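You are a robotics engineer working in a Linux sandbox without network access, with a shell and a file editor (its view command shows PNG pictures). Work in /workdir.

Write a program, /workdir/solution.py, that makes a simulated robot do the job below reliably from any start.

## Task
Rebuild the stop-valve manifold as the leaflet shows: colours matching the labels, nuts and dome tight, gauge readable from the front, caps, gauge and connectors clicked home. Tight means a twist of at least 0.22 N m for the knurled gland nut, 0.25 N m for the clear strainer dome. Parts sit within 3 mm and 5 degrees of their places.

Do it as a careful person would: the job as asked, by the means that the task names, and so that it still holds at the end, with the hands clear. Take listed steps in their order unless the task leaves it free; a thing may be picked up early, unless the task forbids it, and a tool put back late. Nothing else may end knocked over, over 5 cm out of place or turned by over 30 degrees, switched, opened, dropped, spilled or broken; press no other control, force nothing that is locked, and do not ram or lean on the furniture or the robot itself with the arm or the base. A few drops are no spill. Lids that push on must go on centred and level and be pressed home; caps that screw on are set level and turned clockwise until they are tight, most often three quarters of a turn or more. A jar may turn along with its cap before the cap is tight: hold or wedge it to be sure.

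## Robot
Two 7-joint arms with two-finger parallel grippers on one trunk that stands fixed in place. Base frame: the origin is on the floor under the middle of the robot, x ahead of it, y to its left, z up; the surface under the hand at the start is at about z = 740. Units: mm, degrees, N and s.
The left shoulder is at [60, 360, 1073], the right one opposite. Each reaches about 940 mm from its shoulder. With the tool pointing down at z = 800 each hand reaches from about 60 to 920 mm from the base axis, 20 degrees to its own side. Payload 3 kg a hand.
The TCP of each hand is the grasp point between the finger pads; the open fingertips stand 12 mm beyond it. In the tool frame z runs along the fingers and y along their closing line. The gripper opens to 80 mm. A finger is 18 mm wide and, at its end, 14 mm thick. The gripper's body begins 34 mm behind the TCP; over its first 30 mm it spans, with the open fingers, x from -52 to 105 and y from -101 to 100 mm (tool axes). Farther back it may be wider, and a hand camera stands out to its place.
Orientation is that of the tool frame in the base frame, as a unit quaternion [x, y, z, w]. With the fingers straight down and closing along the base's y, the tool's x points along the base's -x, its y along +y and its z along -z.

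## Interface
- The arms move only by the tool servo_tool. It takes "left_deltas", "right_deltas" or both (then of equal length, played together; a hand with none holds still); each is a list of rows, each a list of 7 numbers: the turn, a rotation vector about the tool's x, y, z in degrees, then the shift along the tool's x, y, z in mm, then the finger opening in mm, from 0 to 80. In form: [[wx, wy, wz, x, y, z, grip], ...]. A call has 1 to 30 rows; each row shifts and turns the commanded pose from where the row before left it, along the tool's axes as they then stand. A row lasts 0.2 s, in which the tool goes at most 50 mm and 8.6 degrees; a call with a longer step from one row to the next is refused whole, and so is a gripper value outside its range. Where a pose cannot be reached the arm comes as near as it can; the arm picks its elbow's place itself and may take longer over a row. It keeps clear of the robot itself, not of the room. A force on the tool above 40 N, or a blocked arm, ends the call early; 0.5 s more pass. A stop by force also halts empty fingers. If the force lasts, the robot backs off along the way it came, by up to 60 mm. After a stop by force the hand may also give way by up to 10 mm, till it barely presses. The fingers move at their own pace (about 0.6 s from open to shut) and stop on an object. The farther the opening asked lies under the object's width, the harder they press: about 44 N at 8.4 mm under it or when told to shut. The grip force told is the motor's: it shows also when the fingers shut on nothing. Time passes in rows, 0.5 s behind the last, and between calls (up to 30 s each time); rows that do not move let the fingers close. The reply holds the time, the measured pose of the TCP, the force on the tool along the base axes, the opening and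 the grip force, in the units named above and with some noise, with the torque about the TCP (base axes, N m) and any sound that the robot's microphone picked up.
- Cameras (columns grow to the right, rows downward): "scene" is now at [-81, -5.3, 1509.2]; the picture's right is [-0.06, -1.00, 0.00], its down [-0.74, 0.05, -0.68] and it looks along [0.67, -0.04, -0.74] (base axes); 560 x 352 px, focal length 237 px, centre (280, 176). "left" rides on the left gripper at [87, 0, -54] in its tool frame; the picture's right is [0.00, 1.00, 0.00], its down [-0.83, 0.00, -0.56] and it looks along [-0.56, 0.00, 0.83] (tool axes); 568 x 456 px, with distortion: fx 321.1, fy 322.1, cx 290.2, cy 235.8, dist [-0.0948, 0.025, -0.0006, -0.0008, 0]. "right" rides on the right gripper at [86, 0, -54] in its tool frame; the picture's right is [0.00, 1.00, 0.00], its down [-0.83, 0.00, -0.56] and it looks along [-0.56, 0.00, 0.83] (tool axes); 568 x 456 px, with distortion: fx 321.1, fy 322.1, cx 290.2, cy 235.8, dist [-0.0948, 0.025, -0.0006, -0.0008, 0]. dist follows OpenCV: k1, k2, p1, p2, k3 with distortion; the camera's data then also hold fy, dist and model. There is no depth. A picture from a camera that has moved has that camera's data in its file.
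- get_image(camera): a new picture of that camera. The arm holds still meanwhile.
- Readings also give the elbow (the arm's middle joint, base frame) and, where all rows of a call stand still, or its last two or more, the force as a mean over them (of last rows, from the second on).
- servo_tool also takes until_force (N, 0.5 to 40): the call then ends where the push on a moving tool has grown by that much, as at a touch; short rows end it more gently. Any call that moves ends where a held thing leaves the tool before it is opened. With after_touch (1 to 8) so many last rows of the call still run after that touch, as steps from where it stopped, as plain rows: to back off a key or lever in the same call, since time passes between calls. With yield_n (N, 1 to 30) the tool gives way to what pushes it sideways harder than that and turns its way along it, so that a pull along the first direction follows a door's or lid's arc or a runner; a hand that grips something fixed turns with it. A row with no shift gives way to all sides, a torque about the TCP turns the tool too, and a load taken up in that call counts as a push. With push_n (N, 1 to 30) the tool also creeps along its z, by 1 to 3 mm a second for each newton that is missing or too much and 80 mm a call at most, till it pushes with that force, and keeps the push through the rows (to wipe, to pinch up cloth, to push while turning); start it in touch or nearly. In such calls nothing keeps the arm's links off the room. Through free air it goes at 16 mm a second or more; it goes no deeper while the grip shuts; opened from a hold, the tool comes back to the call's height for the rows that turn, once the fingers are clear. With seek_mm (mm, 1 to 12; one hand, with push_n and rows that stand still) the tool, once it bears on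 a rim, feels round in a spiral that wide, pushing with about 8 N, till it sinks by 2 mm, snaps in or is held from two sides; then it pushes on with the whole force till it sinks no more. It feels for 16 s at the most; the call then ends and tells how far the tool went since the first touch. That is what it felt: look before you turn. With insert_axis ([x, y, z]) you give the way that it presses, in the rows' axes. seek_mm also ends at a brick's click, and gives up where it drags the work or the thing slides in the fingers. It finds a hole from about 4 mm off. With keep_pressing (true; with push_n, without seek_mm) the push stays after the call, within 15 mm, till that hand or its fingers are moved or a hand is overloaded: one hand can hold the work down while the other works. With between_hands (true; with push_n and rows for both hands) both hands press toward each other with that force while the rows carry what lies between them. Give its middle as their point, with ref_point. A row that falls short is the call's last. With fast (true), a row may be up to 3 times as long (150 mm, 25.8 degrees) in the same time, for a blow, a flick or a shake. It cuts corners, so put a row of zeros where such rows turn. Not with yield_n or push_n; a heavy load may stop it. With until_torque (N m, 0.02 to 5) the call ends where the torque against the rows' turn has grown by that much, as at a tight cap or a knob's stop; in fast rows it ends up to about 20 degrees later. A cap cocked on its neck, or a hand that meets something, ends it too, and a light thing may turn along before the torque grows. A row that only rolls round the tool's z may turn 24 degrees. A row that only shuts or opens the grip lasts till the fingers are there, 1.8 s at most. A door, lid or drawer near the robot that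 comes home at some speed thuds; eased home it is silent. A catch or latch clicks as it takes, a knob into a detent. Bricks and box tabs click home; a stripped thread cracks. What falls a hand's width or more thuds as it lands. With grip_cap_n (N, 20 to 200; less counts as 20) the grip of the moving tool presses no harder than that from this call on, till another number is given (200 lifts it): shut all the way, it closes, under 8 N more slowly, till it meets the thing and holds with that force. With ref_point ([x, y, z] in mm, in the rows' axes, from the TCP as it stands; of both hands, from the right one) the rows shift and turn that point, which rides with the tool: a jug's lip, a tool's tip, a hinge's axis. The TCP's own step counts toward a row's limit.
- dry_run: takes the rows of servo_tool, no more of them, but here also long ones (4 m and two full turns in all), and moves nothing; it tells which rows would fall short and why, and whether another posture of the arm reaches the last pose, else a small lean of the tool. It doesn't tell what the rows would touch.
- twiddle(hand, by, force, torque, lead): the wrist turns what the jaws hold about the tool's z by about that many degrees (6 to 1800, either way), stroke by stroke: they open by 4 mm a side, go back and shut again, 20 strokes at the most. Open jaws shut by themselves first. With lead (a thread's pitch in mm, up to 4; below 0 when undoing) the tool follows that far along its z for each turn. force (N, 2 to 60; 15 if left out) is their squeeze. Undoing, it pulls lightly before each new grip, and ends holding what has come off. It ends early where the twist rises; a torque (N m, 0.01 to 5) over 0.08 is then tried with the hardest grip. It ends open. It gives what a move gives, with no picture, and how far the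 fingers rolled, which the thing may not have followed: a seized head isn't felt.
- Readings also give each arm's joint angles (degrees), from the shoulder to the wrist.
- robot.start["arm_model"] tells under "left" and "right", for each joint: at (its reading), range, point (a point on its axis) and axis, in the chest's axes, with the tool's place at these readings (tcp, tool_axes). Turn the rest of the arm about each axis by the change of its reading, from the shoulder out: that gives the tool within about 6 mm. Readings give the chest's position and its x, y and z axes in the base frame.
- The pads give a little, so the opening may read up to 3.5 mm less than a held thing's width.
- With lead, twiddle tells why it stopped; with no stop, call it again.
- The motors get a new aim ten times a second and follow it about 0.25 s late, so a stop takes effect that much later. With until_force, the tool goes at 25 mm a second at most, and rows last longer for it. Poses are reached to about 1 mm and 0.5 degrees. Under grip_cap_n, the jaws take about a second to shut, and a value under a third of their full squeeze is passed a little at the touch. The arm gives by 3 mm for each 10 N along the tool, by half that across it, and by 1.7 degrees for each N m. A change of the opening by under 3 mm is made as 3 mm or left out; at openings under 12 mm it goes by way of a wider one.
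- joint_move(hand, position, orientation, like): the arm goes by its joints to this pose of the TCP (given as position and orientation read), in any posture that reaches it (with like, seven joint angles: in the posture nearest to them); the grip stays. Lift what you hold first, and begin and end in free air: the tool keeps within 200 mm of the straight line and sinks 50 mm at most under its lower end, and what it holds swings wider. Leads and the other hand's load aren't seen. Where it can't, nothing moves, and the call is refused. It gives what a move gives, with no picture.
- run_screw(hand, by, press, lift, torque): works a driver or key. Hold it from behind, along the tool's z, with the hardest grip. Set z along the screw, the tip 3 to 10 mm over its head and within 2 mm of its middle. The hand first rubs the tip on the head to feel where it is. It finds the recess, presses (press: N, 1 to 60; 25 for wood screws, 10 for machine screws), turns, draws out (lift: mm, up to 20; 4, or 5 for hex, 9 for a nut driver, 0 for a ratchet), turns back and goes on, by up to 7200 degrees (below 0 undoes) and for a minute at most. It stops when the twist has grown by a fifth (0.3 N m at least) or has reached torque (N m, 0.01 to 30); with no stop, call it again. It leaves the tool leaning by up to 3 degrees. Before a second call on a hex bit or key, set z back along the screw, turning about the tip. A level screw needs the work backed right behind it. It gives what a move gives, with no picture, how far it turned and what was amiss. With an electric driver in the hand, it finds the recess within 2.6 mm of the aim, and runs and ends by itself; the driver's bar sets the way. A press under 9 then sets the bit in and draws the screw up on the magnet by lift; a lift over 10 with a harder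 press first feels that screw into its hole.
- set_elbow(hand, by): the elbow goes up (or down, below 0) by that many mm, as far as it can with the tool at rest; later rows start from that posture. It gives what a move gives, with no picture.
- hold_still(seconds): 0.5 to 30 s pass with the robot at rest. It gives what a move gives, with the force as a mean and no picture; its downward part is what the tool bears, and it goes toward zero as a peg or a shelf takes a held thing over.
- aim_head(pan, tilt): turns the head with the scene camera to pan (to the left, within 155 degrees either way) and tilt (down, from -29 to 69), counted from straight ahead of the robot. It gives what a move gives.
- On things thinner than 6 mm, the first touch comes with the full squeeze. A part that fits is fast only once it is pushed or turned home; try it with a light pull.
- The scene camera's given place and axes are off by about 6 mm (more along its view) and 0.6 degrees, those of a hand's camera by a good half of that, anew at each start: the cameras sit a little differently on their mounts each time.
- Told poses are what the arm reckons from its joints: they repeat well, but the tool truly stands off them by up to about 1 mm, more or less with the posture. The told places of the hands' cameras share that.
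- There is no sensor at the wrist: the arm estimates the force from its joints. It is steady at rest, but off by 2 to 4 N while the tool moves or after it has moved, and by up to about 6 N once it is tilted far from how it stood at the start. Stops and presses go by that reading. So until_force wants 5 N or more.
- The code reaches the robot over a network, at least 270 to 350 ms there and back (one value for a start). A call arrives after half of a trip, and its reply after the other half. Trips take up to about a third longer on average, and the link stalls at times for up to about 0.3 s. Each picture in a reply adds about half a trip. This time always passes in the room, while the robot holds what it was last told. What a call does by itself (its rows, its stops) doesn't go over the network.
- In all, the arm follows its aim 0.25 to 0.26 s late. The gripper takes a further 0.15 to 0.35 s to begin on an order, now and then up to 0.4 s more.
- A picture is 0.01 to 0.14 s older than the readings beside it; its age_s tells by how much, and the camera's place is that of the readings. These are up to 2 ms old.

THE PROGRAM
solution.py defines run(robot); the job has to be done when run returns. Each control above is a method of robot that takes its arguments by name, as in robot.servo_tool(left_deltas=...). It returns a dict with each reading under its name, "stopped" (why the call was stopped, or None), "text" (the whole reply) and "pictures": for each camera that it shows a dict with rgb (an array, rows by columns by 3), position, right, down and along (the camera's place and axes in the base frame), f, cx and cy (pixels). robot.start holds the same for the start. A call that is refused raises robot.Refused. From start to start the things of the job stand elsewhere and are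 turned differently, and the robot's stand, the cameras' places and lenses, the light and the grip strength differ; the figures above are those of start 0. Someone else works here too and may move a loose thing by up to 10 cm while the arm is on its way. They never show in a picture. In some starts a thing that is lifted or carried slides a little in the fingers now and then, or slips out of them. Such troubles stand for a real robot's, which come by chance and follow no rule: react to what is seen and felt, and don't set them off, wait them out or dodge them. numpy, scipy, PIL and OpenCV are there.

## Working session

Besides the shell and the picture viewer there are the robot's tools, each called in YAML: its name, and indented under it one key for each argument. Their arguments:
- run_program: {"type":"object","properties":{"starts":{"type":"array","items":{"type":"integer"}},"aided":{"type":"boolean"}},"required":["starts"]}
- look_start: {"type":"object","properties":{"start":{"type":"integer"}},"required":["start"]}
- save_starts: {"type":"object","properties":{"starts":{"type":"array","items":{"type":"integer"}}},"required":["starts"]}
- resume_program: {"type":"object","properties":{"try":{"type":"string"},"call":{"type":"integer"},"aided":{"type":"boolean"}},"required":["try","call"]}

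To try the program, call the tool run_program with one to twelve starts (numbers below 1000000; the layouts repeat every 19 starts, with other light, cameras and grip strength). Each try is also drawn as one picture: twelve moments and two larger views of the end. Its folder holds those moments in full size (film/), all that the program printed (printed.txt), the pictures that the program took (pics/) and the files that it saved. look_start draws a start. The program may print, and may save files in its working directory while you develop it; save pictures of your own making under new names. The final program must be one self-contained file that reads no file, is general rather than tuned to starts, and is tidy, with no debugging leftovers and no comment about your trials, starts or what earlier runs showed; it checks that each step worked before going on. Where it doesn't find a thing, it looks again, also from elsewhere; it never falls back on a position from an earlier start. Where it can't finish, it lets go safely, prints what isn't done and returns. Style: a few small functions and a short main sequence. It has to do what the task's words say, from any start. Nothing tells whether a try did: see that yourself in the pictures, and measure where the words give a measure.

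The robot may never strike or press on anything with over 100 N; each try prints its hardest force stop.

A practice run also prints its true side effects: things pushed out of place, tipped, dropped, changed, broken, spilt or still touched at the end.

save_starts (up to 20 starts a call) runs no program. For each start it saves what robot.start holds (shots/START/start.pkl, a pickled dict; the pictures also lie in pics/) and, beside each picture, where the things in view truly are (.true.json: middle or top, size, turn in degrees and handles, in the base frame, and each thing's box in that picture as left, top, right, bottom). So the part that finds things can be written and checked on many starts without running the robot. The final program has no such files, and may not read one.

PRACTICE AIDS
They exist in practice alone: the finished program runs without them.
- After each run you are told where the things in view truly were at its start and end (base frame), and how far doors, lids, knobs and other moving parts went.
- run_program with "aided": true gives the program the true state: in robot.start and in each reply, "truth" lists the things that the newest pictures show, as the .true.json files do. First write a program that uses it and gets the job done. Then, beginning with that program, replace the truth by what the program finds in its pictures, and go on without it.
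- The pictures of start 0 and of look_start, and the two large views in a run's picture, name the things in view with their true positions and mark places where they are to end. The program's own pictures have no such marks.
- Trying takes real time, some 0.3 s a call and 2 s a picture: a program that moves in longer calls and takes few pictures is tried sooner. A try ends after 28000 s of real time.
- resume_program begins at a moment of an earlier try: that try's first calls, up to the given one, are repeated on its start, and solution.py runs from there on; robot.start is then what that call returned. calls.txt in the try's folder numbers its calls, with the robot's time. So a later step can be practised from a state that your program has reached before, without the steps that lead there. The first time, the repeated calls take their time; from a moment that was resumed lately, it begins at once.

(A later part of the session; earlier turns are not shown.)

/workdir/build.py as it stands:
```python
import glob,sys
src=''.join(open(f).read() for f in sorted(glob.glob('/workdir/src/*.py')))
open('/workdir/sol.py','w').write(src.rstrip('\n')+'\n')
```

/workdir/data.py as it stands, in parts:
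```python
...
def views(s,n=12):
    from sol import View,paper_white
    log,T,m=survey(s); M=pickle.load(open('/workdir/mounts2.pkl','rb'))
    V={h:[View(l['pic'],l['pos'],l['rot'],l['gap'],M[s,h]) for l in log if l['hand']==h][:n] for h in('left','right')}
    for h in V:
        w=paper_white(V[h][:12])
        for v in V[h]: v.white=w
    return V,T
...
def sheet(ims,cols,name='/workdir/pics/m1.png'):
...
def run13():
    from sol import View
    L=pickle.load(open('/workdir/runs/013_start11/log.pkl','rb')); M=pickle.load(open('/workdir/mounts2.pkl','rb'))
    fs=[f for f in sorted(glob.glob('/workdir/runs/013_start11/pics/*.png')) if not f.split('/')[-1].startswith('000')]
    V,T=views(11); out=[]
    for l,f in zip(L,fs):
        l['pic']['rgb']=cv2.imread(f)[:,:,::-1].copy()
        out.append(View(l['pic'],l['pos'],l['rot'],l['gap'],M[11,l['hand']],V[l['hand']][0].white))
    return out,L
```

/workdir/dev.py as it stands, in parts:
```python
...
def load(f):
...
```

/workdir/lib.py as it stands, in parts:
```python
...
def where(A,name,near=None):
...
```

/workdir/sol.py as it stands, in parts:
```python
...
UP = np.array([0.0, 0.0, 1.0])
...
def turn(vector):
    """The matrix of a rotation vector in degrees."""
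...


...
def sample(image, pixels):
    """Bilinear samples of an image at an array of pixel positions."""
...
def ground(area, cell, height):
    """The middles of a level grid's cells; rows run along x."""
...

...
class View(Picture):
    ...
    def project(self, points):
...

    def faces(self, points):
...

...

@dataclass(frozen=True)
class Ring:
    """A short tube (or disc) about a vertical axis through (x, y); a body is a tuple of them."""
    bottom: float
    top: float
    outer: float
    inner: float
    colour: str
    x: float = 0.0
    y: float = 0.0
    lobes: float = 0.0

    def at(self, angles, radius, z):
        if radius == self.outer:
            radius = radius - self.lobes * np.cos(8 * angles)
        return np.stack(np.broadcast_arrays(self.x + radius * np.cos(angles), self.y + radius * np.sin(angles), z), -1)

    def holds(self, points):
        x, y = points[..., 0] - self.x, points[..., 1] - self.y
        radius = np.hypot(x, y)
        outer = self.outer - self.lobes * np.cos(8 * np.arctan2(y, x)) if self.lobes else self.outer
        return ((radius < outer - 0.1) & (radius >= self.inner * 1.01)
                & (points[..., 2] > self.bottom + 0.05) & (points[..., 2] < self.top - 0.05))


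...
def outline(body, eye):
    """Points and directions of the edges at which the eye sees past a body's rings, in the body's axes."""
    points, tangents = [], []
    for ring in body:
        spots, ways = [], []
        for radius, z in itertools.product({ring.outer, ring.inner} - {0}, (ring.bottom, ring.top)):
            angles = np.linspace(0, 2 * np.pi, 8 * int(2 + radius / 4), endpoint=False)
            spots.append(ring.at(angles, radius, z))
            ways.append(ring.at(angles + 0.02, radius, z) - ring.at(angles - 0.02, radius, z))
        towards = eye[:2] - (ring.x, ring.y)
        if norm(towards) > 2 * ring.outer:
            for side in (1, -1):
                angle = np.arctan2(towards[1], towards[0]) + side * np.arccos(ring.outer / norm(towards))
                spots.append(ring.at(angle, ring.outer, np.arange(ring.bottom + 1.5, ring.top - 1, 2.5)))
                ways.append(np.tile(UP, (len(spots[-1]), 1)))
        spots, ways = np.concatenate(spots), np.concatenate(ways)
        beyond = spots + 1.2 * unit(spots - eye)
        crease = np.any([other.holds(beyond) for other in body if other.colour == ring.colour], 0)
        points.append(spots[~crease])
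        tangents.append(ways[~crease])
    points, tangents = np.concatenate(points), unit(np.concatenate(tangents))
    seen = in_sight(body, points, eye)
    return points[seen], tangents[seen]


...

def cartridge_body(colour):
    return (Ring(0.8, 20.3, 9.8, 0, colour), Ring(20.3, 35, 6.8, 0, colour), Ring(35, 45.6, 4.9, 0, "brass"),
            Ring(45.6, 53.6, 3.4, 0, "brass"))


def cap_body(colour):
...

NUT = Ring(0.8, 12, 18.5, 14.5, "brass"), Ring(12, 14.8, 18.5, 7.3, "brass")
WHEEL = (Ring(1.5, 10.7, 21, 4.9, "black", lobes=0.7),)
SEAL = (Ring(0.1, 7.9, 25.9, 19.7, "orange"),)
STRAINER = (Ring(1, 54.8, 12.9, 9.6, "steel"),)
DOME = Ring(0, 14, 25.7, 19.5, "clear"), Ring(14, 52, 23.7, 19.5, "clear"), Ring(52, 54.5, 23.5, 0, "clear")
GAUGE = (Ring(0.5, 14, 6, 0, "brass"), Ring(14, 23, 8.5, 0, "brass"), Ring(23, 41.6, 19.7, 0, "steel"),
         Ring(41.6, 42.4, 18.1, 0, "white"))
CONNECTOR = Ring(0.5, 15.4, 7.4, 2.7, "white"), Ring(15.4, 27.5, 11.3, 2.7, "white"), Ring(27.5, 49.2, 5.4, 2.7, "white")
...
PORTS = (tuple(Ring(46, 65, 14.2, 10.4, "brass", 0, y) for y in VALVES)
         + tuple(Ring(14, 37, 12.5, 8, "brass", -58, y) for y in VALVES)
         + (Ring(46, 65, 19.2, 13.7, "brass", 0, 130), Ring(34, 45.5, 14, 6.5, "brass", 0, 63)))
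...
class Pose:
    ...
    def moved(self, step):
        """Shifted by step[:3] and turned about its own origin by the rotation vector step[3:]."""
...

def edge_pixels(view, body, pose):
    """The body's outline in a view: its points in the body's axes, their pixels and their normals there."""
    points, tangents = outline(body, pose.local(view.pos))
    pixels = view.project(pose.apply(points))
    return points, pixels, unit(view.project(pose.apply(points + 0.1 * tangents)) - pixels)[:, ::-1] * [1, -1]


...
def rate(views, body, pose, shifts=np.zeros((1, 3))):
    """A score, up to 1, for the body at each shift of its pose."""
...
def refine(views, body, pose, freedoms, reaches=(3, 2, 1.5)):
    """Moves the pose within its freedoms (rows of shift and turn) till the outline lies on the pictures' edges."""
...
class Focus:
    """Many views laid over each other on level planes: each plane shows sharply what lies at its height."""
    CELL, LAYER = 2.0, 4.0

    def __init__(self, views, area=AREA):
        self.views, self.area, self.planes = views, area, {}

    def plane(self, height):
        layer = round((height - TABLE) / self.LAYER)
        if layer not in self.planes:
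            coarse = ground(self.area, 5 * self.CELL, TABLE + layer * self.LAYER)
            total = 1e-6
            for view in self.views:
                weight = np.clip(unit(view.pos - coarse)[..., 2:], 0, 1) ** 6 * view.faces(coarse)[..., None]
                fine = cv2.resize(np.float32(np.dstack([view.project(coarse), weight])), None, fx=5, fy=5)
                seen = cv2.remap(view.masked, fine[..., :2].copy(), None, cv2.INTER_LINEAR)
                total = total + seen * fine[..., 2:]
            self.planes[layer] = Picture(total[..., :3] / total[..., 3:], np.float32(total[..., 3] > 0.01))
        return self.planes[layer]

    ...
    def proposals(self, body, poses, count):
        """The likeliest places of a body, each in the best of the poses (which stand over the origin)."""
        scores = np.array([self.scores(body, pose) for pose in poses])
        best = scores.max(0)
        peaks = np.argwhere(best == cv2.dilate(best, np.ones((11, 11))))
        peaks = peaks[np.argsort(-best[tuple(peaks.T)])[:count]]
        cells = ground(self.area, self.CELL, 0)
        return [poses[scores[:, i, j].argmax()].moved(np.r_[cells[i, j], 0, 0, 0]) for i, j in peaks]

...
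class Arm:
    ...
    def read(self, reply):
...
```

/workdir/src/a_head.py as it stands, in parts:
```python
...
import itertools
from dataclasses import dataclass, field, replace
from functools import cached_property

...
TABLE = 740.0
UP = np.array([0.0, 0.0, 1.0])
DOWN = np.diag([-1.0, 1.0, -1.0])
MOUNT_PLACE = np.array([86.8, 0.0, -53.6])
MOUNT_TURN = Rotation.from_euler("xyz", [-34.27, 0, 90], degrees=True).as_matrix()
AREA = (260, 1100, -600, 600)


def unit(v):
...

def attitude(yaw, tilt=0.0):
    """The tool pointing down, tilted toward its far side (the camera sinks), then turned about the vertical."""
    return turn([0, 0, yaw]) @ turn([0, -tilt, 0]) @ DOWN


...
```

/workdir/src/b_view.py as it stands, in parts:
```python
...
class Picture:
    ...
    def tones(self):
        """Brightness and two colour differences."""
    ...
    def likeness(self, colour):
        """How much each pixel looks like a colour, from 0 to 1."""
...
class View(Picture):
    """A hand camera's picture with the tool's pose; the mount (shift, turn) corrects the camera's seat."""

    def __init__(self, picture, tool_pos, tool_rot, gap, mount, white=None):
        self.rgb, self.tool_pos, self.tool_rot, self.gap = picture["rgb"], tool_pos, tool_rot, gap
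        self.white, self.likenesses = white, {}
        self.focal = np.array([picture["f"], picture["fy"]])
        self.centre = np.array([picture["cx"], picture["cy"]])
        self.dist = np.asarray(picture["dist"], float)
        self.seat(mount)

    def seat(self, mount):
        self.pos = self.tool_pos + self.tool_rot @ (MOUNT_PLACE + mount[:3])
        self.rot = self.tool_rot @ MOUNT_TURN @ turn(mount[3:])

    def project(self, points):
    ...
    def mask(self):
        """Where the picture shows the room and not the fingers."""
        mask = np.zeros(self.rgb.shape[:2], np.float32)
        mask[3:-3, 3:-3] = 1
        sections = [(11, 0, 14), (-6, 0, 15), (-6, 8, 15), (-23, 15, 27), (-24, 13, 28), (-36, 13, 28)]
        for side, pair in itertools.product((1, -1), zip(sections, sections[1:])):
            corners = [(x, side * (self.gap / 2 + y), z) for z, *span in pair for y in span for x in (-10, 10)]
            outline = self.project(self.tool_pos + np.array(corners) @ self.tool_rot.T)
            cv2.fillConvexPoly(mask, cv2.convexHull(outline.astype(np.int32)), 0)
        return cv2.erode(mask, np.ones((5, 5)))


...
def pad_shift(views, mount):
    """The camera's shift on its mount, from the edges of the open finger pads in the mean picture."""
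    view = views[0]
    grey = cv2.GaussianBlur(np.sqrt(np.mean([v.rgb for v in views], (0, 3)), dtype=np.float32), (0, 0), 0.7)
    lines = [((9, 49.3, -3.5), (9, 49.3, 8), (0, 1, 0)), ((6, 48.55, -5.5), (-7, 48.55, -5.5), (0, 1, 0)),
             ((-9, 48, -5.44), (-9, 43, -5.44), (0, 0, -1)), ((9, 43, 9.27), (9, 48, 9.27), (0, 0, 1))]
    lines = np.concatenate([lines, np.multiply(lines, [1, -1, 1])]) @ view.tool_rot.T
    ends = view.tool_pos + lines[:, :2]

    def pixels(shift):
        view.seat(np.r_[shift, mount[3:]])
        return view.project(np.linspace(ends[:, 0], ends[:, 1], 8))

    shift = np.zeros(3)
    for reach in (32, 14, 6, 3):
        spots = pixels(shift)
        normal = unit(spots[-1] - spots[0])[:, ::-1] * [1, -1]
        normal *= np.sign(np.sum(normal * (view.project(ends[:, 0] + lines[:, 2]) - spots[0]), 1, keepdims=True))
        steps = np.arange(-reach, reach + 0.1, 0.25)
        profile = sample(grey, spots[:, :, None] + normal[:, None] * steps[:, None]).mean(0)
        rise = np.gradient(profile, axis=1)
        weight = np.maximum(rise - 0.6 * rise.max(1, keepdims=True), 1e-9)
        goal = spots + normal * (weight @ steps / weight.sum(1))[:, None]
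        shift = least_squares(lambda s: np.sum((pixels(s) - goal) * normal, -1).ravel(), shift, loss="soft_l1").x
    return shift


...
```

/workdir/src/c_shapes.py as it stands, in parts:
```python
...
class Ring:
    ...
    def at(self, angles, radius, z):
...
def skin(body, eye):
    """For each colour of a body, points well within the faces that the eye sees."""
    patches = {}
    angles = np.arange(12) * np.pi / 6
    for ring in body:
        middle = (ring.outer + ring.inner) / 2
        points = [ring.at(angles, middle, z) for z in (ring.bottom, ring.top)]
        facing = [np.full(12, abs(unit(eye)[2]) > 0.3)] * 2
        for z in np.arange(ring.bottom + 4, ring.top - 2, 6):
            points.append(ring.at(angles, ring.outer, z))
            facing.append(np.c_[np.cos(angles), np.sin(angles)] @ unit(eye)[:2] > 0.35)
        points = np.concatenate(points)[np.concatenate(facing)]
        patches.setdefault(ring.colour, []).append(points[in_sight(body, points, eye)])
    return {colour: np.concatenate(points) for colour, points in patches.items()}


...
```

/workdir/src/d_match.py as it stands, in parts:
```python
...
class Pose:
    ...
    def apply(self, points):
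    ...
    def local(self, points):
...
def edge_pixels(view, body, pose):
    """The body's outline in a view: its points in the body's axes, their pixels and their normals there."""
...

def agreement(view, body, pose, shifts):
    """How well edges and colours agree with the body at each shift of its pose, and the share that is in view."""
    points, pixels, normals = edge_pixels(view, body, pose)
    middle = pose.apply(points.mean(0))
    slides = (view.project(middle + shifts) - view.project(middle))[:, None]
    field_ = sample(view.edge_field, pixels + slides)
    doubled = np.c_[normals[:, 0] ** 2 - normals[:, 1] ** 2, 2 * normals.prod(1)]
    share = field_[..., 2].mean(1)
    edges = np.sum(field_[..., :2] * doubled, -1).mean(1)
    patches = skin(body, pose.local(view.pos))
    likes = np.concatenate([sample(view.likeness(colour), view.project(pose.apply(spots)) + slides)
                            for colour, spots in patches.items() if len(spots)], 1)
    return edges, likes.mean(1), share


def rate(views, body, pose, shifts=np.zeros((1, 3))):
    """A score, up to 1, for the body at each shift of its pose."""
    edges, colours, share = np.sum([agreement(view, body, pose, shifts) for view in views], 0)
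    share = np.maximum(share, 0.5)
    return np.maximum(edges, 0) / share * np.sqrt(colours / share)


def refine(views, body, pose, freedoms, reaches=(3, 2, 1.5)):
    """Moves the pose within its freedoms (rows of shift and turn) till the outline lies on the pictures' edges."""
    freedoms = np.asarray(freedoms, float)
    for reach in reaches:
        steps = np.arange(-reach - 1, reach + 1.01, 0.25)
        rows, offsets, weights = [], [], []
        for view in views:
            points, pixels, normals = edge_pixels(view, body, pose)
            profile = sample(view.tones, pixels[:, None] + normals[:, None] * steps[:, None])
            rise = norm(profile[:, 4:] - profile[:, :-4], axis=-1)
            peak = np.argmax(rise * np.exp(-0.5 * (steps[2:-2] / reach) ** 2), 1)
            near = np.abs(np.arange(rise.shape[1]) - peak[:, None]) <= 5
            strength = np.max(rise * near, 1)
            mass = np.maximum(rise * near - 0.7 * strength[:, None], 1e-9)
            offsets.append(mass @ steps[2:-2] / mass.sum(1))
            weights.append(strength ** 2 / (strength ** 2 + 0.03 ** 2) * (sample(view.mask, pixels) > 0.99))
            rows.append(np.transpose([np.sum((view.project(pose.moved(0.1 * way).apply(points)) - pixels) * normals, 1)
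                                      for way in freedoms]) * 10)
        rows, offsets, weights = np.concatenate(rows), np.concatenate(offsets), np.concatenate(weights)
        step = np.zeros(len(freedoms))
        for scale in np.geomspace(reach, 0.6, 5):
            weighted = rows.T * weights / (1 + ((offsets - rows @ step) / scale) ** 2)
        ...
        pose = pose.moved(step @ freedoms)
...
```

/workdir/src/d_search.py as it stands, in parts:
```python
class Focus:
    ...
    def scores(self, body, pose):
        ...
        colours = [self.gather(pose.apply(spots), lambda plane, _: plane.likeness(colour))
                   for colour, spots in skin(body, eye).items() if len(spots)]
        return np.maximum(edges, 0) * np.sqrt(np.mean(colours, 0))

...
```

View /workdir/pics/m1.png

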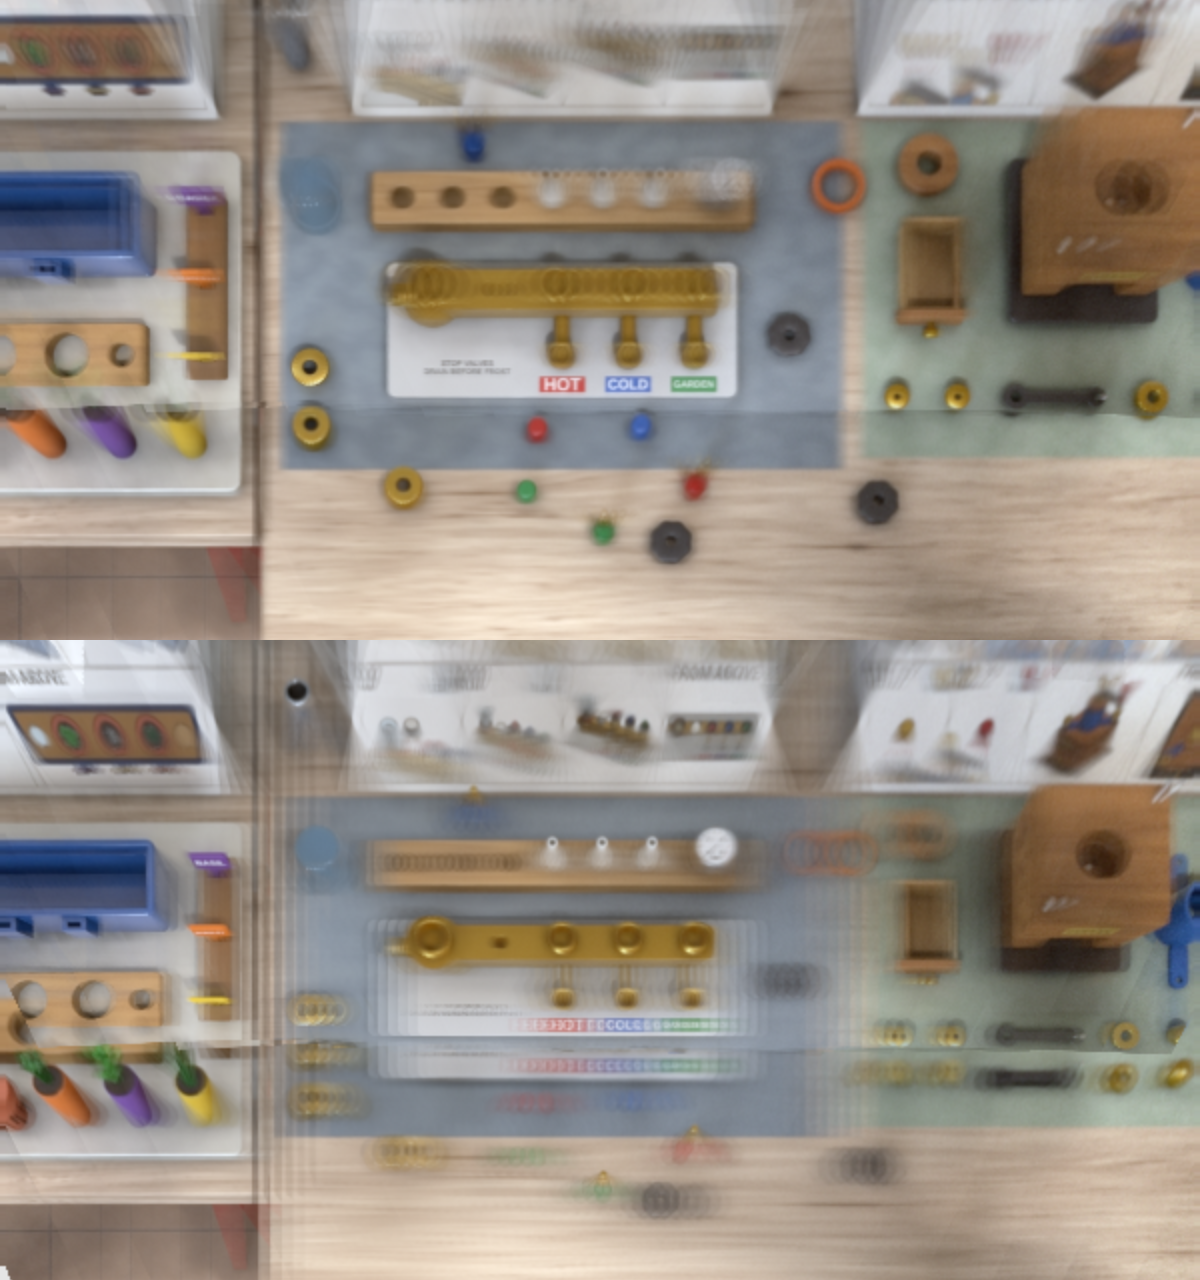

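```bash
cd /workdir && cat > k5.py <<'E'
from data import *
from sol import *
import time,sys
XYZ=np.eye(6)[:3]
NEAR=ground((-4.5,4.5,-4.5,4.5),1.5,0).reshape(-1,3)
def best_views(views,point,count=6):
    worth=[sample(v.mask,v.project(point+ground((-30,30,-30,30),20,0))).mean()**3*v.faces(point)/norm(v.pos-point) for v in views]
    return [views[i] for i in np.argsort(worth)[::-1][:count]]
def settle(views,body,pose):
    views=best_views(views,pose.pos+20*UP)
    pose=pose.moved(np.r_[NEAR[rate(views,body,pose,NEAR).argmax()],0,0,0])
    pose=refine(views,body,pose,XYZ[:2],(2,1.5))
    return rate(views,body,pose)[0],pose
KINDS=[('%s valve'%c,cartridge_body(c),1,[0]) for c in('red','blue','green')]+[('%s index'%c,cap_body(c),1,[0]) for c in('red','blue','green')]+[
 ('nut',NUT,3,[0]),('wheel',WHEEL,3,[0]),('ring',SEAL,1,[0]),('gauze',STRAINER,1,[0]),('dome',DOME,1,[0]),('gauge',GAUGE[2:],1,[7]),('conn',CONNECTOR[1:],3,[7]),('ports',PORTS,1,[0])]
if __name__=='__main__':
  R={}
  for s in map(int,sys.argv[2:]):
    V,T=views(s); vs=V['left']+V['right']; F=Focus(vs); t=time.time()
    for name,body,n,zs in KINDS:
        yaws=(0,15,30) if name=='wheel' else range(-12,13,3) if name=='ports' else (0,)
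        P=F.proposals(body,[Pose(np.array([0,0,740.+z]),turn([0,0,y])) for z in zs for y in yaws],n+3)
        res=[(*settle(vs,body,p),i) for i,p in enumerate(P)]
        res.sort(key=lambda r:-r[0])
        tr=np.array([t_['centre'][:2] for t_ in T if name in t_['name']]).reshape(-1,2)
        R[s,name]=[(sc,p.pos,p.rot,i,norm(tr-p.pos[:2],axis=1).min() if len(tr) else -1) for sc,p,i in res]
    print(s,time.time()-t,flush=True)
  pickle.dump(R,open('det%s.pkl'%sys.argv[1],'wb'))
E
export OMP_NUM_THREADS=1; (python3 k5.py a 0 2 4 6 8 10 12 14 16 18 > a.txt & python3 k5.py b 1 3 5 7 9 11 13 15 17 >b.txt; wait); tail -n2 a.txt
cat > k6.py <<'E'
import pickle,numpy as np
from k5 import KINDS
R={**pickle.load(open('deta.pkl','rb')),**pickle.load(open('detb.pkl','rb'))}
for name,b,n,z in KINDS:
    tr=[min(r[0] for r in R[s,name][:n]) for s in range(19)]; fa=[R[s,name][n][0] for s in range(19)]
    rank=max(r[3] for s in range(19) for r in R[s,name][:n])
    bad=[(s,round(float(r[4]),1),round(float(r[0]),2)) for s in range(19) for r in R[s,name][:n] if r[4]>3]
    print(name,'true min %.2f med %.2f | false max %.2f med %.2f | min margin %.2f rank %d'%(min(tr),np.median(tr),max(fa),np.median(fa),min(np.subtract(tr,fa)),rank),bad)
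E
python3 k6.py
```

```text
16 12.06857442855835
18 13.040650129318237
red valve true min 0.11 med 0.33 | false max 0.24 med 0.15 | min margin 0.00 rank 3 [(0, 102.6, 0.34), (3, 248.3, 0.36), (4, 277.9, 0.13), (5, 304.3, 0.16), (6, 506.0, 0.33), (7, 157.4, 0.19), (8, 289.6, 0.22), (10, 92.5, 0.28), (11, 366.1, 0.36), (12, 277.4, 0.36), (14, 253.6, 0.18), (16, 255.6, 0.23), (17, 305.1, 0.11), (18, 224.1, 0.16)]
blue valve true min 0.11 med 0.28 | false max 0.24 med 0.15 | min margin 0.00 rank 3 [(0, 408.2, 0.34), (1, 291.2, 0.37), (2, 372.8, 0.35), (4, 130.4, 0.13), (5, 272.5, 0.16), (7, 396.3, 0.19), (8, 416.2, 0.22), (9, 445.3, 0.39), (10, 51.8, 0.28), (12, 377.4, 0.36), (13, 173.4, 0.31), (15, 387.6, 0.28), (16, 422.2, 0.23), (17, 386.1, 0.11), (18, 218.8, 0.16)]
green valve true min 0.11 med 0.33 | false max 0.24 med 0.15 | min margin 0.00 rank 3 [(1, 365.2, 0.37), (2, 376.6, 0.35), (3, 252.7, 0.36), (4, 283.0, 0.13), (5, 194.5, 0.16), (6, 463.9, 0.33), (7, 349.1, 0.19), (8, 236.7, 0.22), (9, 79.3, 0.39), (11, 273.8, 0.36), (13, 387.0, 0.31), (14, 106.7, 0.18), (15, 149.3, 0.28), (17, 275.8, 0.11), (18, 138.7, 0.16)]
red index true min 0.67 med 0.81 | false max 0.67 med 0.59 | min margin 0.13 rank 1 []
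blue index true min 0.73 med 0.80 | false max 0.60 med 0.51 | min margin 0.13 rank 1 []
green index true min 0.57 med 0.75 | false max 0.65 med 0.55 | min margin 0.01 rank 1 []
nut true min 0.59 med 0.71 | false max 0.35 med 0.20 | min margin 0.30 rank 2 []
wheel true min 0.51 med 0.59 | false max 0.37 med 0.27 | min margin 0.20 rank 2 []
ring true min 0.58 med 0.74 | false max 0.11 med 0.06 | min margin 0.53 rank 0 []
gauze true min 0.32 med 0.55 | false max 0.24 med 0.20 | min margin 0.20 rank 0 []
dome true min 0.34 med 0.49 | false max 0.10 med 0.06 | min margin 0.29 rank 0 []
gauge true min 0.54 med 0.62 | false max 0.20 med 0.16 | min margin 0.40 rank 0 []
conn true min 0.44 med 0.60 | false max 0.21 med 0.14 | min margin 0.31 rank 2 [(3, 49.9, 0.59), (5, 49.2, 0.67), (8, 50.3, 0.54), (10, 49.7, 0.44), (11, 50.6, 0.52), (12, 48.8, 0.72), (15, 50.3, 0.61), (16, 50.1, 0.52), (18, 50.1, 0.51)]
ports true min 0.44 med 0.49 | false max 0.29 med 0.26 | min margin 0.18 rank 0 []
```

```bash
cd /workdir && python3 - <<'E'
s=open('src/c_shapes.py').read()
s=s.replace('''        middle = (ring.outer + ring.inner) / 2
        points = [ring.at(angles, middle, z) for z in (ring.bottom, ring.top)]
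        facing = [np.full(12, abs(unit(eye)[2]) > 0.3)] * 2
''','''        radii = (ring.outer + ring.inner) / 2, max(ring.outer - 2, (ring.outer + ring.inner) / 2)
        points = [ring.at(angles, radius - 0.01, z) for radius in radii for z in (ring.bottom, ring.top)]
        facing = [np.full(12, abs(unit(eye)[2]) > 0.3)] * 4
''')
open('src/c_shapes.py','w').write(s)
s=open('src/d_search.py').read()
s=s.replace("np.sqrt(np.mean(colours, 0))","np.prod(colours, 0) ** (0.5 / len(colours))")
open('src/d_search.py','w').write(s)
s=open('src/d_match.py').read()
a=s.index('def agreement'); b=s.index('def refine')
s=s[:a]+'''def rate(views, body, pose, shifts=np.zeros((1, 3))):
    """How well, up to 1, the views' edges and colours agree with the body at each shift of its pose."""
    edges, colours = [], {}
    for view in views:
        points, pixels, normals = edge_pixels(view, body, pose)
        middle = pose.apply(points.mean(0))
        slides = (view.project(middle + shifts) - view.project(middle))[:, None]
        doubled = np.c_[normals[:, 0] ** 2 - normals[:, 1] ** 2, 2 * normals.prod(1)]
        seen = sample(view.edge_field, pixels + slides)
        edges.append([np.sum(seen[..., :2] * doubled, -1), seen[..., 2]])
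        for colour, spots in skin(body, pose.local(view.pos)).items():
            spots = view.project(pose.apply(spots)) + slides
            colours.setdefault(colour, []).append([sample(view.likeness(colour), spots), sample(view.mask, spots)])

    def mean(samples, prior):
        values, weights = np.concatenate(samples, -1).sum(-1)
        return np.maximum(values + prior, 0) / (weights + 10)

    return mean(edges, 0) * np.prod([mean(samples, 3) for samples in colours.values()], 0) ** (0.5 / len(colours))


'''+s[b:]
open('src/d_match.py','w').write(s)
s=open('src/c_shapes.py').read()
s=s.replace("    return {colour: np.concatenate(points) for colour, points in patches.items()}","    return {colour: np.concatenate(points) for colour, points in patches.items() if sum(map(len, points))}")
open('src/c_shapes.py','w').write(s)
s=open('src/d_search.py').read()
s=s.replace("skin(body, eye).items() if len(spots)]","skin(body, eye).items()]")
open('src/d_search.py','w').write(s)
E
python3 build.py; export OMP_NUM_THREADS=1; (python3 k5.py a 0 2 4 6 8 10 12 14 16 18 > a.txt & python3 k5.py b 1 3 5 7 9 11 13 15 17 >b.txt; wait); tail -n1 a.txt; python3 k6.py | cut -c1-250
```

```text
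18 12.854324340820312
red valve true min 0.31 med 0.41 | false max 0.21 med 0.12 | min margin 0.12 rank 0 []
blue valve true min 0.20 med 0.36 | false max 0.08 med 0.02 | min margin 0.12 rank 0 []
green valve true min 0.31 med 0.41 | false max 0.13 med 0.09 | min margin 0.20 rank 0 []
red index true min 0.60 med 0.72 | false max 0.63 med 0.57 | min margin 0.07 rank 1 []
blue index true min 0.65 med 0.73 | false max 0.59 med 0.48 | min margin 0.11 rank 1 []
green index true min 0.51 med 0.65 | false max 0.62 med 0.50 | min margin 0.02 rank 1 []
nut true min 0.52 med 0.63 | false max 0.31 med 0.21 | min margin 0.24 rank 2 []
wheel true min 0.48 med 0.54 | false max 0.30 med 0.22 | min margin 0.24 rank 2 []
ring true min 0.54 med 0.69 | false max 0.16 med 0.09 | min margin 0.48 rank 0 []
gauze true min 0.33 med 0.54 | false max 0.23 med 0.20 | min margin 0.20 rank 0 []
dome true min 0.31 med 0.45 | false max 0.11 med 0.07 | min margin 0.25 rank 0 []
gauge true min 0.51 med 0.55 | false max 0.21 med 0.17 | min margin 0.33 rank 0 []
conn true min 0.45 med 0.58 | false max 0.20 med 0.15 | min margin 0.31 rank 2 [(3, 49.9, 0.57), (5, 49.2, 0.65), (8, 50.3, 0.54), (10, 49.7, 0.45), (11, 50.6, 0.51), (12, 48.8, 0.69), (15, 50.3, 0.6), (16, 50.1, 0.52), (18, 50.1, 0.51)]
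ports true min 0.45 med 0.49 | false max 0.29 med 0.27 | min margin 0.19 rank 0 []
```

```bash
cd /workdir && python3 - <<'E'
s=open('src/a_head.py').read()
s=s.replace('''AREA = (260, 1100, -600, 600)
''','''AREA = (260, 1100, -600, 600)
CELL = 2.0
''')
s=s.replace('''def attitude(yaw, tilt=0.0):
    """The tool pointing down, tilted toward its far side (the camera sinks), then turned about the vertical."""
    return turn([0, 0, yaw]) @ turn([0, -tilt, 0]) @ DOWN
''','''def heading(vector):
    return np.degrees(np.arctan2(vector[1], vector[0]))


def wrap(angle, period=360):
    return (angle + period / 2) % period - period / 2


def attitude(yaw, tilt):
    """The tool pointing down, tilted so that its camera sinks, then turned about the vertical."""
    (cy, ct), (sy, st) = np.cos(np.radians([yaw, tilt])), np.sin(np.radians([yaw, tilt]))
    return np.array([[-cy * ct, -sy, cy * st], [-sy * ct, cy, sy * st], [-st, 0, -ct]])
''').replace("DOWN = np.diag([-1.0, 1.0, -1.0])\n","")
s=s.replace("from dataclasses import dataclass, field, replace\nfrom functools import cached_property","from copy import copy\nfrom dataclasses import dataclass, field, replace\nfrom functools import cache, cached_property")
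s+='''

def box(low, high, spacing):
    """Points on the faces of a box."""
    axes = [np.linspace(a, b, int(np.ceil(abs(b - a) / spacing)) + 1) for a, b in zip(low, high)]
    points = np.stack(np.meshgrid(*axes), -1).reshape(-1, 3)
    return points[np.any((points == low) | (points == high), 1)]


@dataclass
class Pose:
    pos: np.ndarray
    rot: np.ndarray = field(default_factory=lambda: np.eye(3))

    @property
    def lean(self):
        return np.degrees(np.arccos(np.clip(self.rot[2, 2], -1, 1)))

    def apply(self, points):
        return self.pos + np.asarray(points, float) @ self.rot.T

    def local(self, points):
        return (points - self.pos) @ self.rot

    def outer(self, pose):
        """A pose given in this one's axes, in the base frame."""
        return Pose(self.apply(pose.pos), self.rot @ pose.rot)

    def inner(self, pose):
        """A pose given in the base frame, in this one's axes."""
        return Pose(self.local(pose.pos), self.rot.T @ pose.rot)

    def shifted(self, shift):
        return Pose(self.pos + shift, self.rot)

    def moved(self, step, pivot):
        """Turned by the rotation vector step[3:] about one of its own points, and shifted by step[:3]."""
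        rot = turn(step[3:]) @ self.rot
        return Pose(self.apply(pivot) + step[:3] - rot @ pivot, rot)
'''
open('src/a_head.py','w').write(s)

s=open('src/b_view.py').read()
s=s.replace('''    """A hand camera's picture with the tool's pose; the mount (shift, turn) corrects the camera's seat."""

    def __init__(self, picture, tool_pos, tool_rot, gap, mount, white=None):
        self.rgb, self.tool_pos, self.tool_rot, self.gap = picture["rgb"], tool_pos, tool_rot, gap
        self.white, self.likenesses = white, {}
''','''    """A hand camera's picture with the tool's pose; the mount (shift, turn) corrects the camera's seat."""

    def __init__(self, picture, tool, gap, mount, white):
        self.picture, self.rgb, self.tool, self.gap = picture, picture["rgb"], tool, gap
        self.white, self.likenesses, self.hidden = white, {}, []
''')
s=s.replace('''        self.pos = self.tool_pos + self.tool_rot @ (MOUNT_PLACE + mount[:3])
        self.rot = self.tool_rot @ MOUNT_TURN @ turn(mount[3:])
''','''        self.mount = mount
        self.pos = self.tool.apply(MOUNT_PLACE + mount[:3])
        self.rot = self.tool.rot @ MOUNT_TURN @ turn(mount[3:])

    def without(self, points):
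        """The same view with what the points enclose masked out."""
        view = View(self.picture, self.tool, self.gap, self.mount, self.white)
        view.hidden = [points]
        return view
''')
a=s.index("        for side, pair in itertools.product((1, -1), zip(sections"); b=s.index("        return cv2.erode(mask")
s=s[:a]+'''        fingers = [self.tool.apply([(x, side * (self.gap / 2 + y), z) for z, *span in pair for y in span for x in (-10, 10)])
                   for side in (1, -1) for pair in zip(sections, sections[1:])]
        for points in fingers + self.hidden:
            cv2.fillConvexPoly(mask, cv2.convexHull(self.project(points).astype(np.int32)), 0)
'''+s[b:]
s=s.replace("@ view.tool_rot.T\n    ends = view.tool_pos +","@ view.tool.rot.T\n    ends = view.tool.pos +")
open('src/b_view.py','w').write(s)

s=open('src/c_shapes.py').read()
s=s.replace('''    lobes: float = 0.0

''','''    lobes: float = 0.0
    drawn: bool = True

''')
s=s.replace('''    points, tangents = [], []
    for ring in body:
        spots''','''    points, tangents = [], []
    for ring in (ring for ring in body if ring.drawn):
        spots''')
s=s.replace('''    for ring in body:
        radii''','''    for ring in (ring for ring in body if ring.drawn):
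        radii''')
s=s.replace('''    """A short tube (or disc) about a vertical axis through (x, y); a body is a tuple of them."""''','''    """A tube about an upright axis through (x, y). A body is a tuple of them; those not drawn only hide others."""''')
a=s.index("def cartridge_body")
s=s[:a]+'''@cache
def shell(body, spacing):
    """Points all over the outside of a body."""
    points = []
    for ring in body:
        angles = np.linspace(0, 2 * np.pi, int(7 * ring.outer / spacing) + 4)
        points += [ring.at(angles, ring.outer, z) for z in np.arange(ring.bottom, ring.top, spacing)]
        points += [ring.at(angles, radius, z) for radius in np.arange(ring.outer, ring.inner, -spacing)
                   for z in (ring.bottom, ring.top)]
    return np.concatenate(points)


# ---------------------------------------------------------------- the parts and the manifold

@dataclass(frozen=True)
class Kind:
    """A kind of part. Heights count from its foot, those of the foot from the table."""
    name: str
    body: tuple
    grips: tuple            # height of the pads' middle, and the part's width there
    seat: float             # where its foot ends up
    travel: float = 0.0     # how much of the way it is screwed or pressed
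    torque: float = 0.0
    push: float = 0.0
    period: float = 0.0     # the turn after which it looks the same, if it is not round
    wall: float = 0.0       # the radius at which it is taken, if by its wall
    reversible: bool = False

    @property
    def height(self):
        return self.body[-1].top

    @property
    def middle(self):
        return np.array([0, 0, self.height / 2])


def cartridge(colour):
    body = (Ring(0.8, 20.3, 9.8, 0, colour), Ring(20.3, 35, 6.8, 0, colour), Ring(35, 45.6, 4.9, 0, "brass"),
            Ring(45.6, 53.6, 3.4, 0, "brass"))
    return Kind(f"{colour} cartridge", body, ((33, 14), (48, 10)), 46)


def cap(colour):
    body = Ring(0.6, 9, 9.3, 3.8, colour), Ring(9, 12.9, 9.3, 0, colour)
    return Kind(f"{colour} cap", body, ((11, 19),), 94, travel=5, push=16)


NUT = Kind("gland nut", (Ring(0.8, 12, 18.5, 14.5, "brass"), Ring(12, 14.8, 18.5, 7.3, "brass")),
           ((16, 38),), 55, travel=5, torque=0.35)
WHEEL = Kind("handwheel", (Ring(1.5, 10.7, 21, 4.9, "black", lobes=0.7),), ((11, 44),), 80, period=45, reversible=True)
SEAL = Kind("sealing ring", (Ring(0.1, 7.9, 25.9, 19.7, "orange"),), ((11, 7),), 46, wall=22.8, reversible=True)
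STRAINER = Kind("strainer", (Ring(1, 54.8, 12.9, 9.6, "steel"),), ((45, 26),), 46, reversible=True)
DOME = Kind("dome", (Ring(0, 14, 25.7, 19.5, "clear"), Ring(14, 52, 23.7, 19.5, "clear"), Ring(52, 54.5, 23.5, 0, "clear")),
            ((40, 47.5),), 54, travel=6, torque=0.4)
GAUGE = Kind("gauge", (Ring(0.5, 14, 6, 0, "brass"), Ring(14, 23, 8.5, 0, "brass"), Ring(23, 41.6, 19.7, 0, "steel"),
                       Ring(41.6, 42.4, 18.1, 0, "white")), ((36, 40), (42, 40)), 33, travel=10, push=28, period=360)
CONNECTOR = Kind("connector", (Ring(0.5, 15.4, 7.4, 2.7, "white"), Ring(15.4, 27.5, 11.3, 2.7, "white"),
                               Ring(27.5, 49.2, 5.4, 2.7, "white")), ((41, 12),), 24, travel=11, push=28)

# The manifold's axes start on the table under its first valve: x away from the labels, y toward the strainer.
VALVES = [(0, y) for y in (0, -66, -132)]
OUTLETS = [(-58, y) for _, y in VALVES]
BOWL, SOCKET = (0, 130), (0, 63)
PORTS = (*(Ring(46, 65, 14.2, 10.4, "brass", *port) for port in VALVES),
         *(Ring(14, 37, 12.5, 8, "brass", *port) for port in OUTLETS),
         Ring(46, 65, 19.2, 13.7, "brass", *BOWL), Ring(34, 45.5, 14, 6.5, "brass", *SOCKET))
PLATE = (-97, -175, 0), (38, 175, 8)
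CASTING = np.concatenate([box(*PLATE, 1.4), box((-18, -154, 8), (18, 160, 46), 1.4), box((-11, 160, 8), (11, 178, 40), 1.4),
                          *(box((x, y - 9, 8), (0, y + 9, 30), 1.4) for x, y in OUTLETS),
                          shell((Ring(8, 46, 28, 0, "brass", *BOWL),), 1.4)])


def leaflet(colours):
    """The parts and their ports in the leaflet's order, given the colours of the three labels."""
    return [*zip(map(cartridge, colours), VALVES), *((NUT, port) for port in VALVES),
            *((WHEEL, port) for port in VALVES), *zip(map(cap, colours), VALVES),
            (SEAL, BOWL), (STRAINER, BOWL), (DOME, BOWL), (GAUGE, SOCKET), *((CONNECTOR, port) for port in OUTLETS)]


def seated(kind, port):
    """A part's body on its seat, in the manifold's axes."""
    return tuple(replace(ring, bottom=ring.bottom + kind.seat, top=ring.top + kind.seat, x=port[0], y=port[1])
                 for ring in kind.body)
'''
open('src/c_shapes.py','w').write(s)

s=open('src/d_match.py').read()
a=s.index('@dataclass\nclass Pose'); b=s.index('def edge_pixels')
s=s[:a]+s[b:]
a=s.index('def refine')
s=s[:a]+'''def edge_offsets(view, pixels, normals, reach):
    """How far along each normal the nearest strong edge lies, and how much that is worth."""
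    steps = np.arange(-reach - 1, reach + 1.01, 0.25)
    profile = sample(view.tones, pixels[:, None] + normals[:, None] * steps[:, None])
    rise = norm(profile[:, 4:] - profile[:, :-4], axis=-1)
    peak = np.argmax(rise * np.exp(-0.5 * (steps[2:-2] / reach) ** 2), 1)
    rise = rise * (np.abs(np.arange(rise.shape[1]) - peak[:, None]) <= 5)
    strength = rise.max(1)
    mass = np.maximum(rise - 0.7 * strength[:, None], 1e-9)
    worth = strength ** 2 / (strength ** 2 + 0.03 ** 2) * (sample(view.mask, pixels) > 0.99)
    return mass @ steps[2:-2] / mass.sum(1), worth


def refine(views, body, pose, freedoms, reaches=(3, 2, 1.5)):
    """Lays the body's outline on the views' edges. Freedoms are rows of shift and turn, as large as is likely."""
    pivot, spent = shell(body, 6).mean(0), np.zeros(len(freedoms))
    for reach in reaches:
        slopes, measures = [], []
        for view in views:
            points, pixels, normals = edge_pixels(view, body, pose)
            measures.append(edge_offsets(view, pixels, normals, reach))
            slopes.append([np.sum((view.project(pose.moved(0.01 * way, pivot).apply(points)) - pixels) * normals, 1)
                           for way in freedoms])
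        slopes, (offsets, worth) = 100 * np.hstack(slopes), np.hstack(measures)
        step = np.zeros(len(freedoms))
        for scale in np.geomspace(reach, 0.6, 5):
            weighted = slopes * worth / (1 + ((offsets - step @ slopes) / scale) ** 2)
            step = np.linalg.solve(weighted @ slopes.T + 2 * np.eye(len(step)), weighted @ offsets - 2 * spent)
        pose, spent = pose.moved(step @ freedoms, pivot), spent + step
    return pose


def freedoms(shifts, turns=(0, 0, 0)):
    ways = np.diag([*shifts, *turns]).astype(float)
    return ways[ways.any(1)]


def settle(views, body, pose, ways, span=4.5):
    """The best pose of the body within a span of the given one, and its rating."""
    shifts = ground((-span, span, -span, span), 1.0, 0).reshape(-1, 3)
    pose = refine(views, body, pose.shifted(shifts[rate(views, body, pose, shifts).argmax()]), ways)
    return pose, rate(views, body, pose)[0]


def best_views(views, point, count=6):
    around = point + ground((-30, 30, -30, 30), 20, 0)
    return sorted(views, key=lambda view: -sample(view.mask, view.project(around)).mean() ** 3
                  * view.faces(point) / norm(view.pos - point))[:count]


def read_dial(views, pose):
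    """The gauge's pose, turned about its axis so that its x points to the top of the dial."""
    angles = np.radians(np.arange(360))
    spots = pose.apply([GAUGE.body[-1].at(angles, radius, GAUGE.height) for radius in np.arange(3, 14.1, 0.5)])
    darkness = 0
    for view in views:
        pixels = view.project(spots)
        grey = sample(view.tones[..., 0], pixels)
        dark = np.clip(1 - grey / ndimage.maximum_filter1d(grey, 41, mode="wrap"), 0, 0.3) * sample(view.mask, pixels)
        darkness = darkness + np.sqrt(dark).mean(0)
    needle = np.argmax(ndimage.gaussian_filter1d(darkness, 2, mode="wrap"))
    return Pose(pose.pos, pose.rot @ turn([0, 0, needle - 135]))


def read_labels(views, manifold):
    """The colours of the three labels, from the first valve on."""
    def match(colour, valve):
        spots = manifold.apply(ground((-90, -78, valve[1] - 20, valve[1] + 20), 2, 8))
        return sum(sample(view.likeness(colour), view.project(spots)).mean() for view in best_views(views, spots[0, 0]))
    return max(itertools.permutations(("red", "blue", "green")), key=lambda colours: sum(map(match, colours, VALVES)))
'''
open('src/d_match.py','w').write(s)

s=open('src/d_search.py').read()
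s=s.replace("    CELL, LAYER = 2.0, 4.0\n","    LAYER = 4.0\n").replace("self.CELL","CELL")
s=s.replace(".moved(np.r_[cells[i, j], 0, 0, 0])",".shifted(cells[i, j])")
open('src/d_search.py','w').write(s)

s=open('data.py').read()
s=s.replace("View(l['pic'],l['pos'],l['rot'],l['gap'],M[s,h])","View(l['pic'],Pose(l['pos'],l['rot']),l['gap'],M[s,h],None)").replace("from sol import View,paper_white","from sol import View,paper_white,Pose")
s=s.replace("View(l['pic'],l['pos'],l['rot'],l['gap'],M[11","View(l['pic'],Pose(l['pos'],l['rot']),l['gap'],M[11").replace("    from sol import View\n","    from sol import View,Pose\n")
open('data.py','w').write(s)
E
git init -q . 2>/dev/null; mv src/e_arm.py src/f_arm.py
cat > src/e_room.py <<'E'


# ---------------------------------------------------------------- room to move

def cells_of(points, cell=CELL):
    """The indices of the points in a map of the area."""
    counts = np.subtract(AREA[1::2], AREA[::2]) // cell
    return tuple(np.clip((points[..., :2] - AREA[::2]) // cell, 0, counts - 1).astype(int).T)


def disc(radius):
    return cv2.getStructuringElement(cv2.MORPH_ELLIPSE, (2 * int(np.ceil(radius / CELL)) + 1,) * 2)


def stereo_points(first, second):
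    """What two views taken side by side both see, matched in their pictures of the table's plane."""
    a, b = sorted((first, second), key=lambda view: view.pos[1])
    step = 1.5
    grid = ground((a.pos[0] - 10, a.pos[0] + 900, a.pos[1] - 700, a.pos[1] + 520), step, TABLE)
    pixels = a.project(grid), b.project(grid)
    matcher = cv2.StereoSGBM_create(-8, 112, 5, P1=600, P2=3600, disp12MaxDiff=1, uniquenessRatio=8,
                                    speckleWindowSize=80, speckleRange=1, mode=cv2.STEREO_SGBM_MODE_SGBM_3WAY)
    shift = matcher.compute(sample(a.rgb, pixels[0]), sample(b.rgb, pixels[1])) / 16
    columns = np.clip(np.arange(shift.shape[1]) - np.round(shift).astype(int), 0, shift.shape[1] - 1)
    good = (shift > -8) & (sample(a.mask, pixels[0]) * np.take_along_axis(sample(b.mask, pixels[1]), columns, 1) > 0.99)
    share = shift[good] * step / (shift[good] * step + b.pos[1] - a.pos[1])
    return grid[good] + share[:, None] * (a.pos - grid[good])


def relief(views):
    """The height of everything in the area; zero where it was not seen."""
    maps = []
    for first, second in zip(views, views[1:]):
        if abs(first.pos[0] - second.pos[0]) < 10 and 40 < abs(first.pos[1] - second.pos[1]) < 100:
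            points = stereo_points(first, second)
            maps.append(np.zeros(ground(AREA, 2 * CELL, 0).shape[:2], np.float32))
            np.maximum.at(maps[-1], cells_of(points, 2 * CELL), points[:, 2])
    maps = np.sort(maps, 0)[::-1]
    heights = np.take_along_axis(maps, np.maximum(1, ((maps > 0).sum(0) - 1) // 2)[None], 0)[0]
    return cv2.resize(cv2.medianBlur(heights, 3), None, fx=2, fy=2, interpolation=cv2.INTER_NEAREST)


def painted(clouds):
    """The height map of clouds of points."""
    heights = np.zeros(ground(AREA, CELL, 0).shape[:2], np.float32)
    for points in clouds:
        np.maximum.at(heights, cells_of(points), points[:, 2])
    return heights


@cache
def hand_points(opening):
    """Points on the gripper and its camera, in the tool's axes."""
    finger = np.concatenate([box((-9, 0, -5.5), (9, 14, 11.5), 4), box((-9, 8, -14), (9, 20, -7), 4),
                             box((-9, 14, -34), (9, 26, -17), 4)]) + (0, opening / 2, 0)
    return np.concatenate([finger, finger * (1, -1, 1), box((-21, -102, -115), (21, 102, -34), 7),
                           box((-52, -14, -82), (-27, 14, -45), 7), box((74, -14, -83), (110, 14, -50), 7),
                           box((21, -14, -115), (95, 14, -70), 9)])


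class Space:
    """Tells how near points come to the things of a height map."""
    COSTS = {14: 0, 8: 0.5, 4: 1.5, 2: 4}

    def __init__(self, heights):
        self.maps = {margin: cv2.dilate(heights, disc(margin)) + margin for margin in self.COSTS}

    def crowding(self, points):
        """Zero with room to spare, more with less, infinite in touch."""
        cells, heights = cells_of(points), points[:, 2]
        if heights.min() < TABLE + 1.5:
            return np.inf
        return next((cost for margin, cost in self.COSTS.items() if np.all(heights > self.maps[margin][cells])), np.inf)

    def shortfall(self, points):
        """How far the points have to rise to have room to spare."""
        return np.max(np.maximum(self.maps[14][cells_of(points)], TABLE + 14) - points[:, 2])
E
cat > k7.py <<'E'
from data import *
from sol import *
import sys,time
out=[]
for s in map(int,sys.argv[1:]):
    V,T=views(s); vs=V['left']+V['right']; t=time.time(); H=relief(vs); print(time.time()-t)
    F=Focus(vs)
    P=F.proposals(PORTS,[Pose(TABLE*UP,turn([0,0,y])) for y in range(-12,13,3)],1)[0]
    P,sc=settle(best_views(vs,P.pos),PORTS,P,freedoms((9,9,2),(0,0,3))); print(P.pos.round(1),heading(P.rot[:,0]).round(1),sc,read_labels(vs,P))
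    G=F.proposals(GAUGE.body[2:],[Pose((TABLE+7)*UP)],1)[0]; bv=best_views(vs,G.pos); G,sc=settle(bv,GAUGE.body,G,freedoms((9,9,2))); print('gauge',G.pos.round(1),sc,heading(read_dial(bv,G).rot[:,0]))
    M=painted([P.apply(CASTING),P.apply(shell(PORTS,1.4))])
    for X in(H,np.where(M>0,M,H)):
        im=cv2.applyColorMap(np.clip((X-730)*2.5,0,255).astype(np.uint8),cv2.COLORMAP_TURBO); im[X==0]=255
        out.append(cv2.resize(im[::-1,::-1],None,fx=1.3,fy=1.3,interpolation=0))
sheet(out,2)
E
python3 build.py; python3 k7.py 8 3
```

```text
4.5109312534332275
[ 700.8 -111.9  739.5] 0.1 0.5154428888026101 ('red', 'blue', 'green')
gauge [ 787.9 -257.3  746. ] 0.4779190685392565 -3.0000000000000004
4.691908836364746
[701.  -62.3 739.2] 0.0 0.5453705889469094 ('red', 'blue', 'green')
gauge [ 846.  -220.   746.4] 0.4020870060359158 -1.0
```

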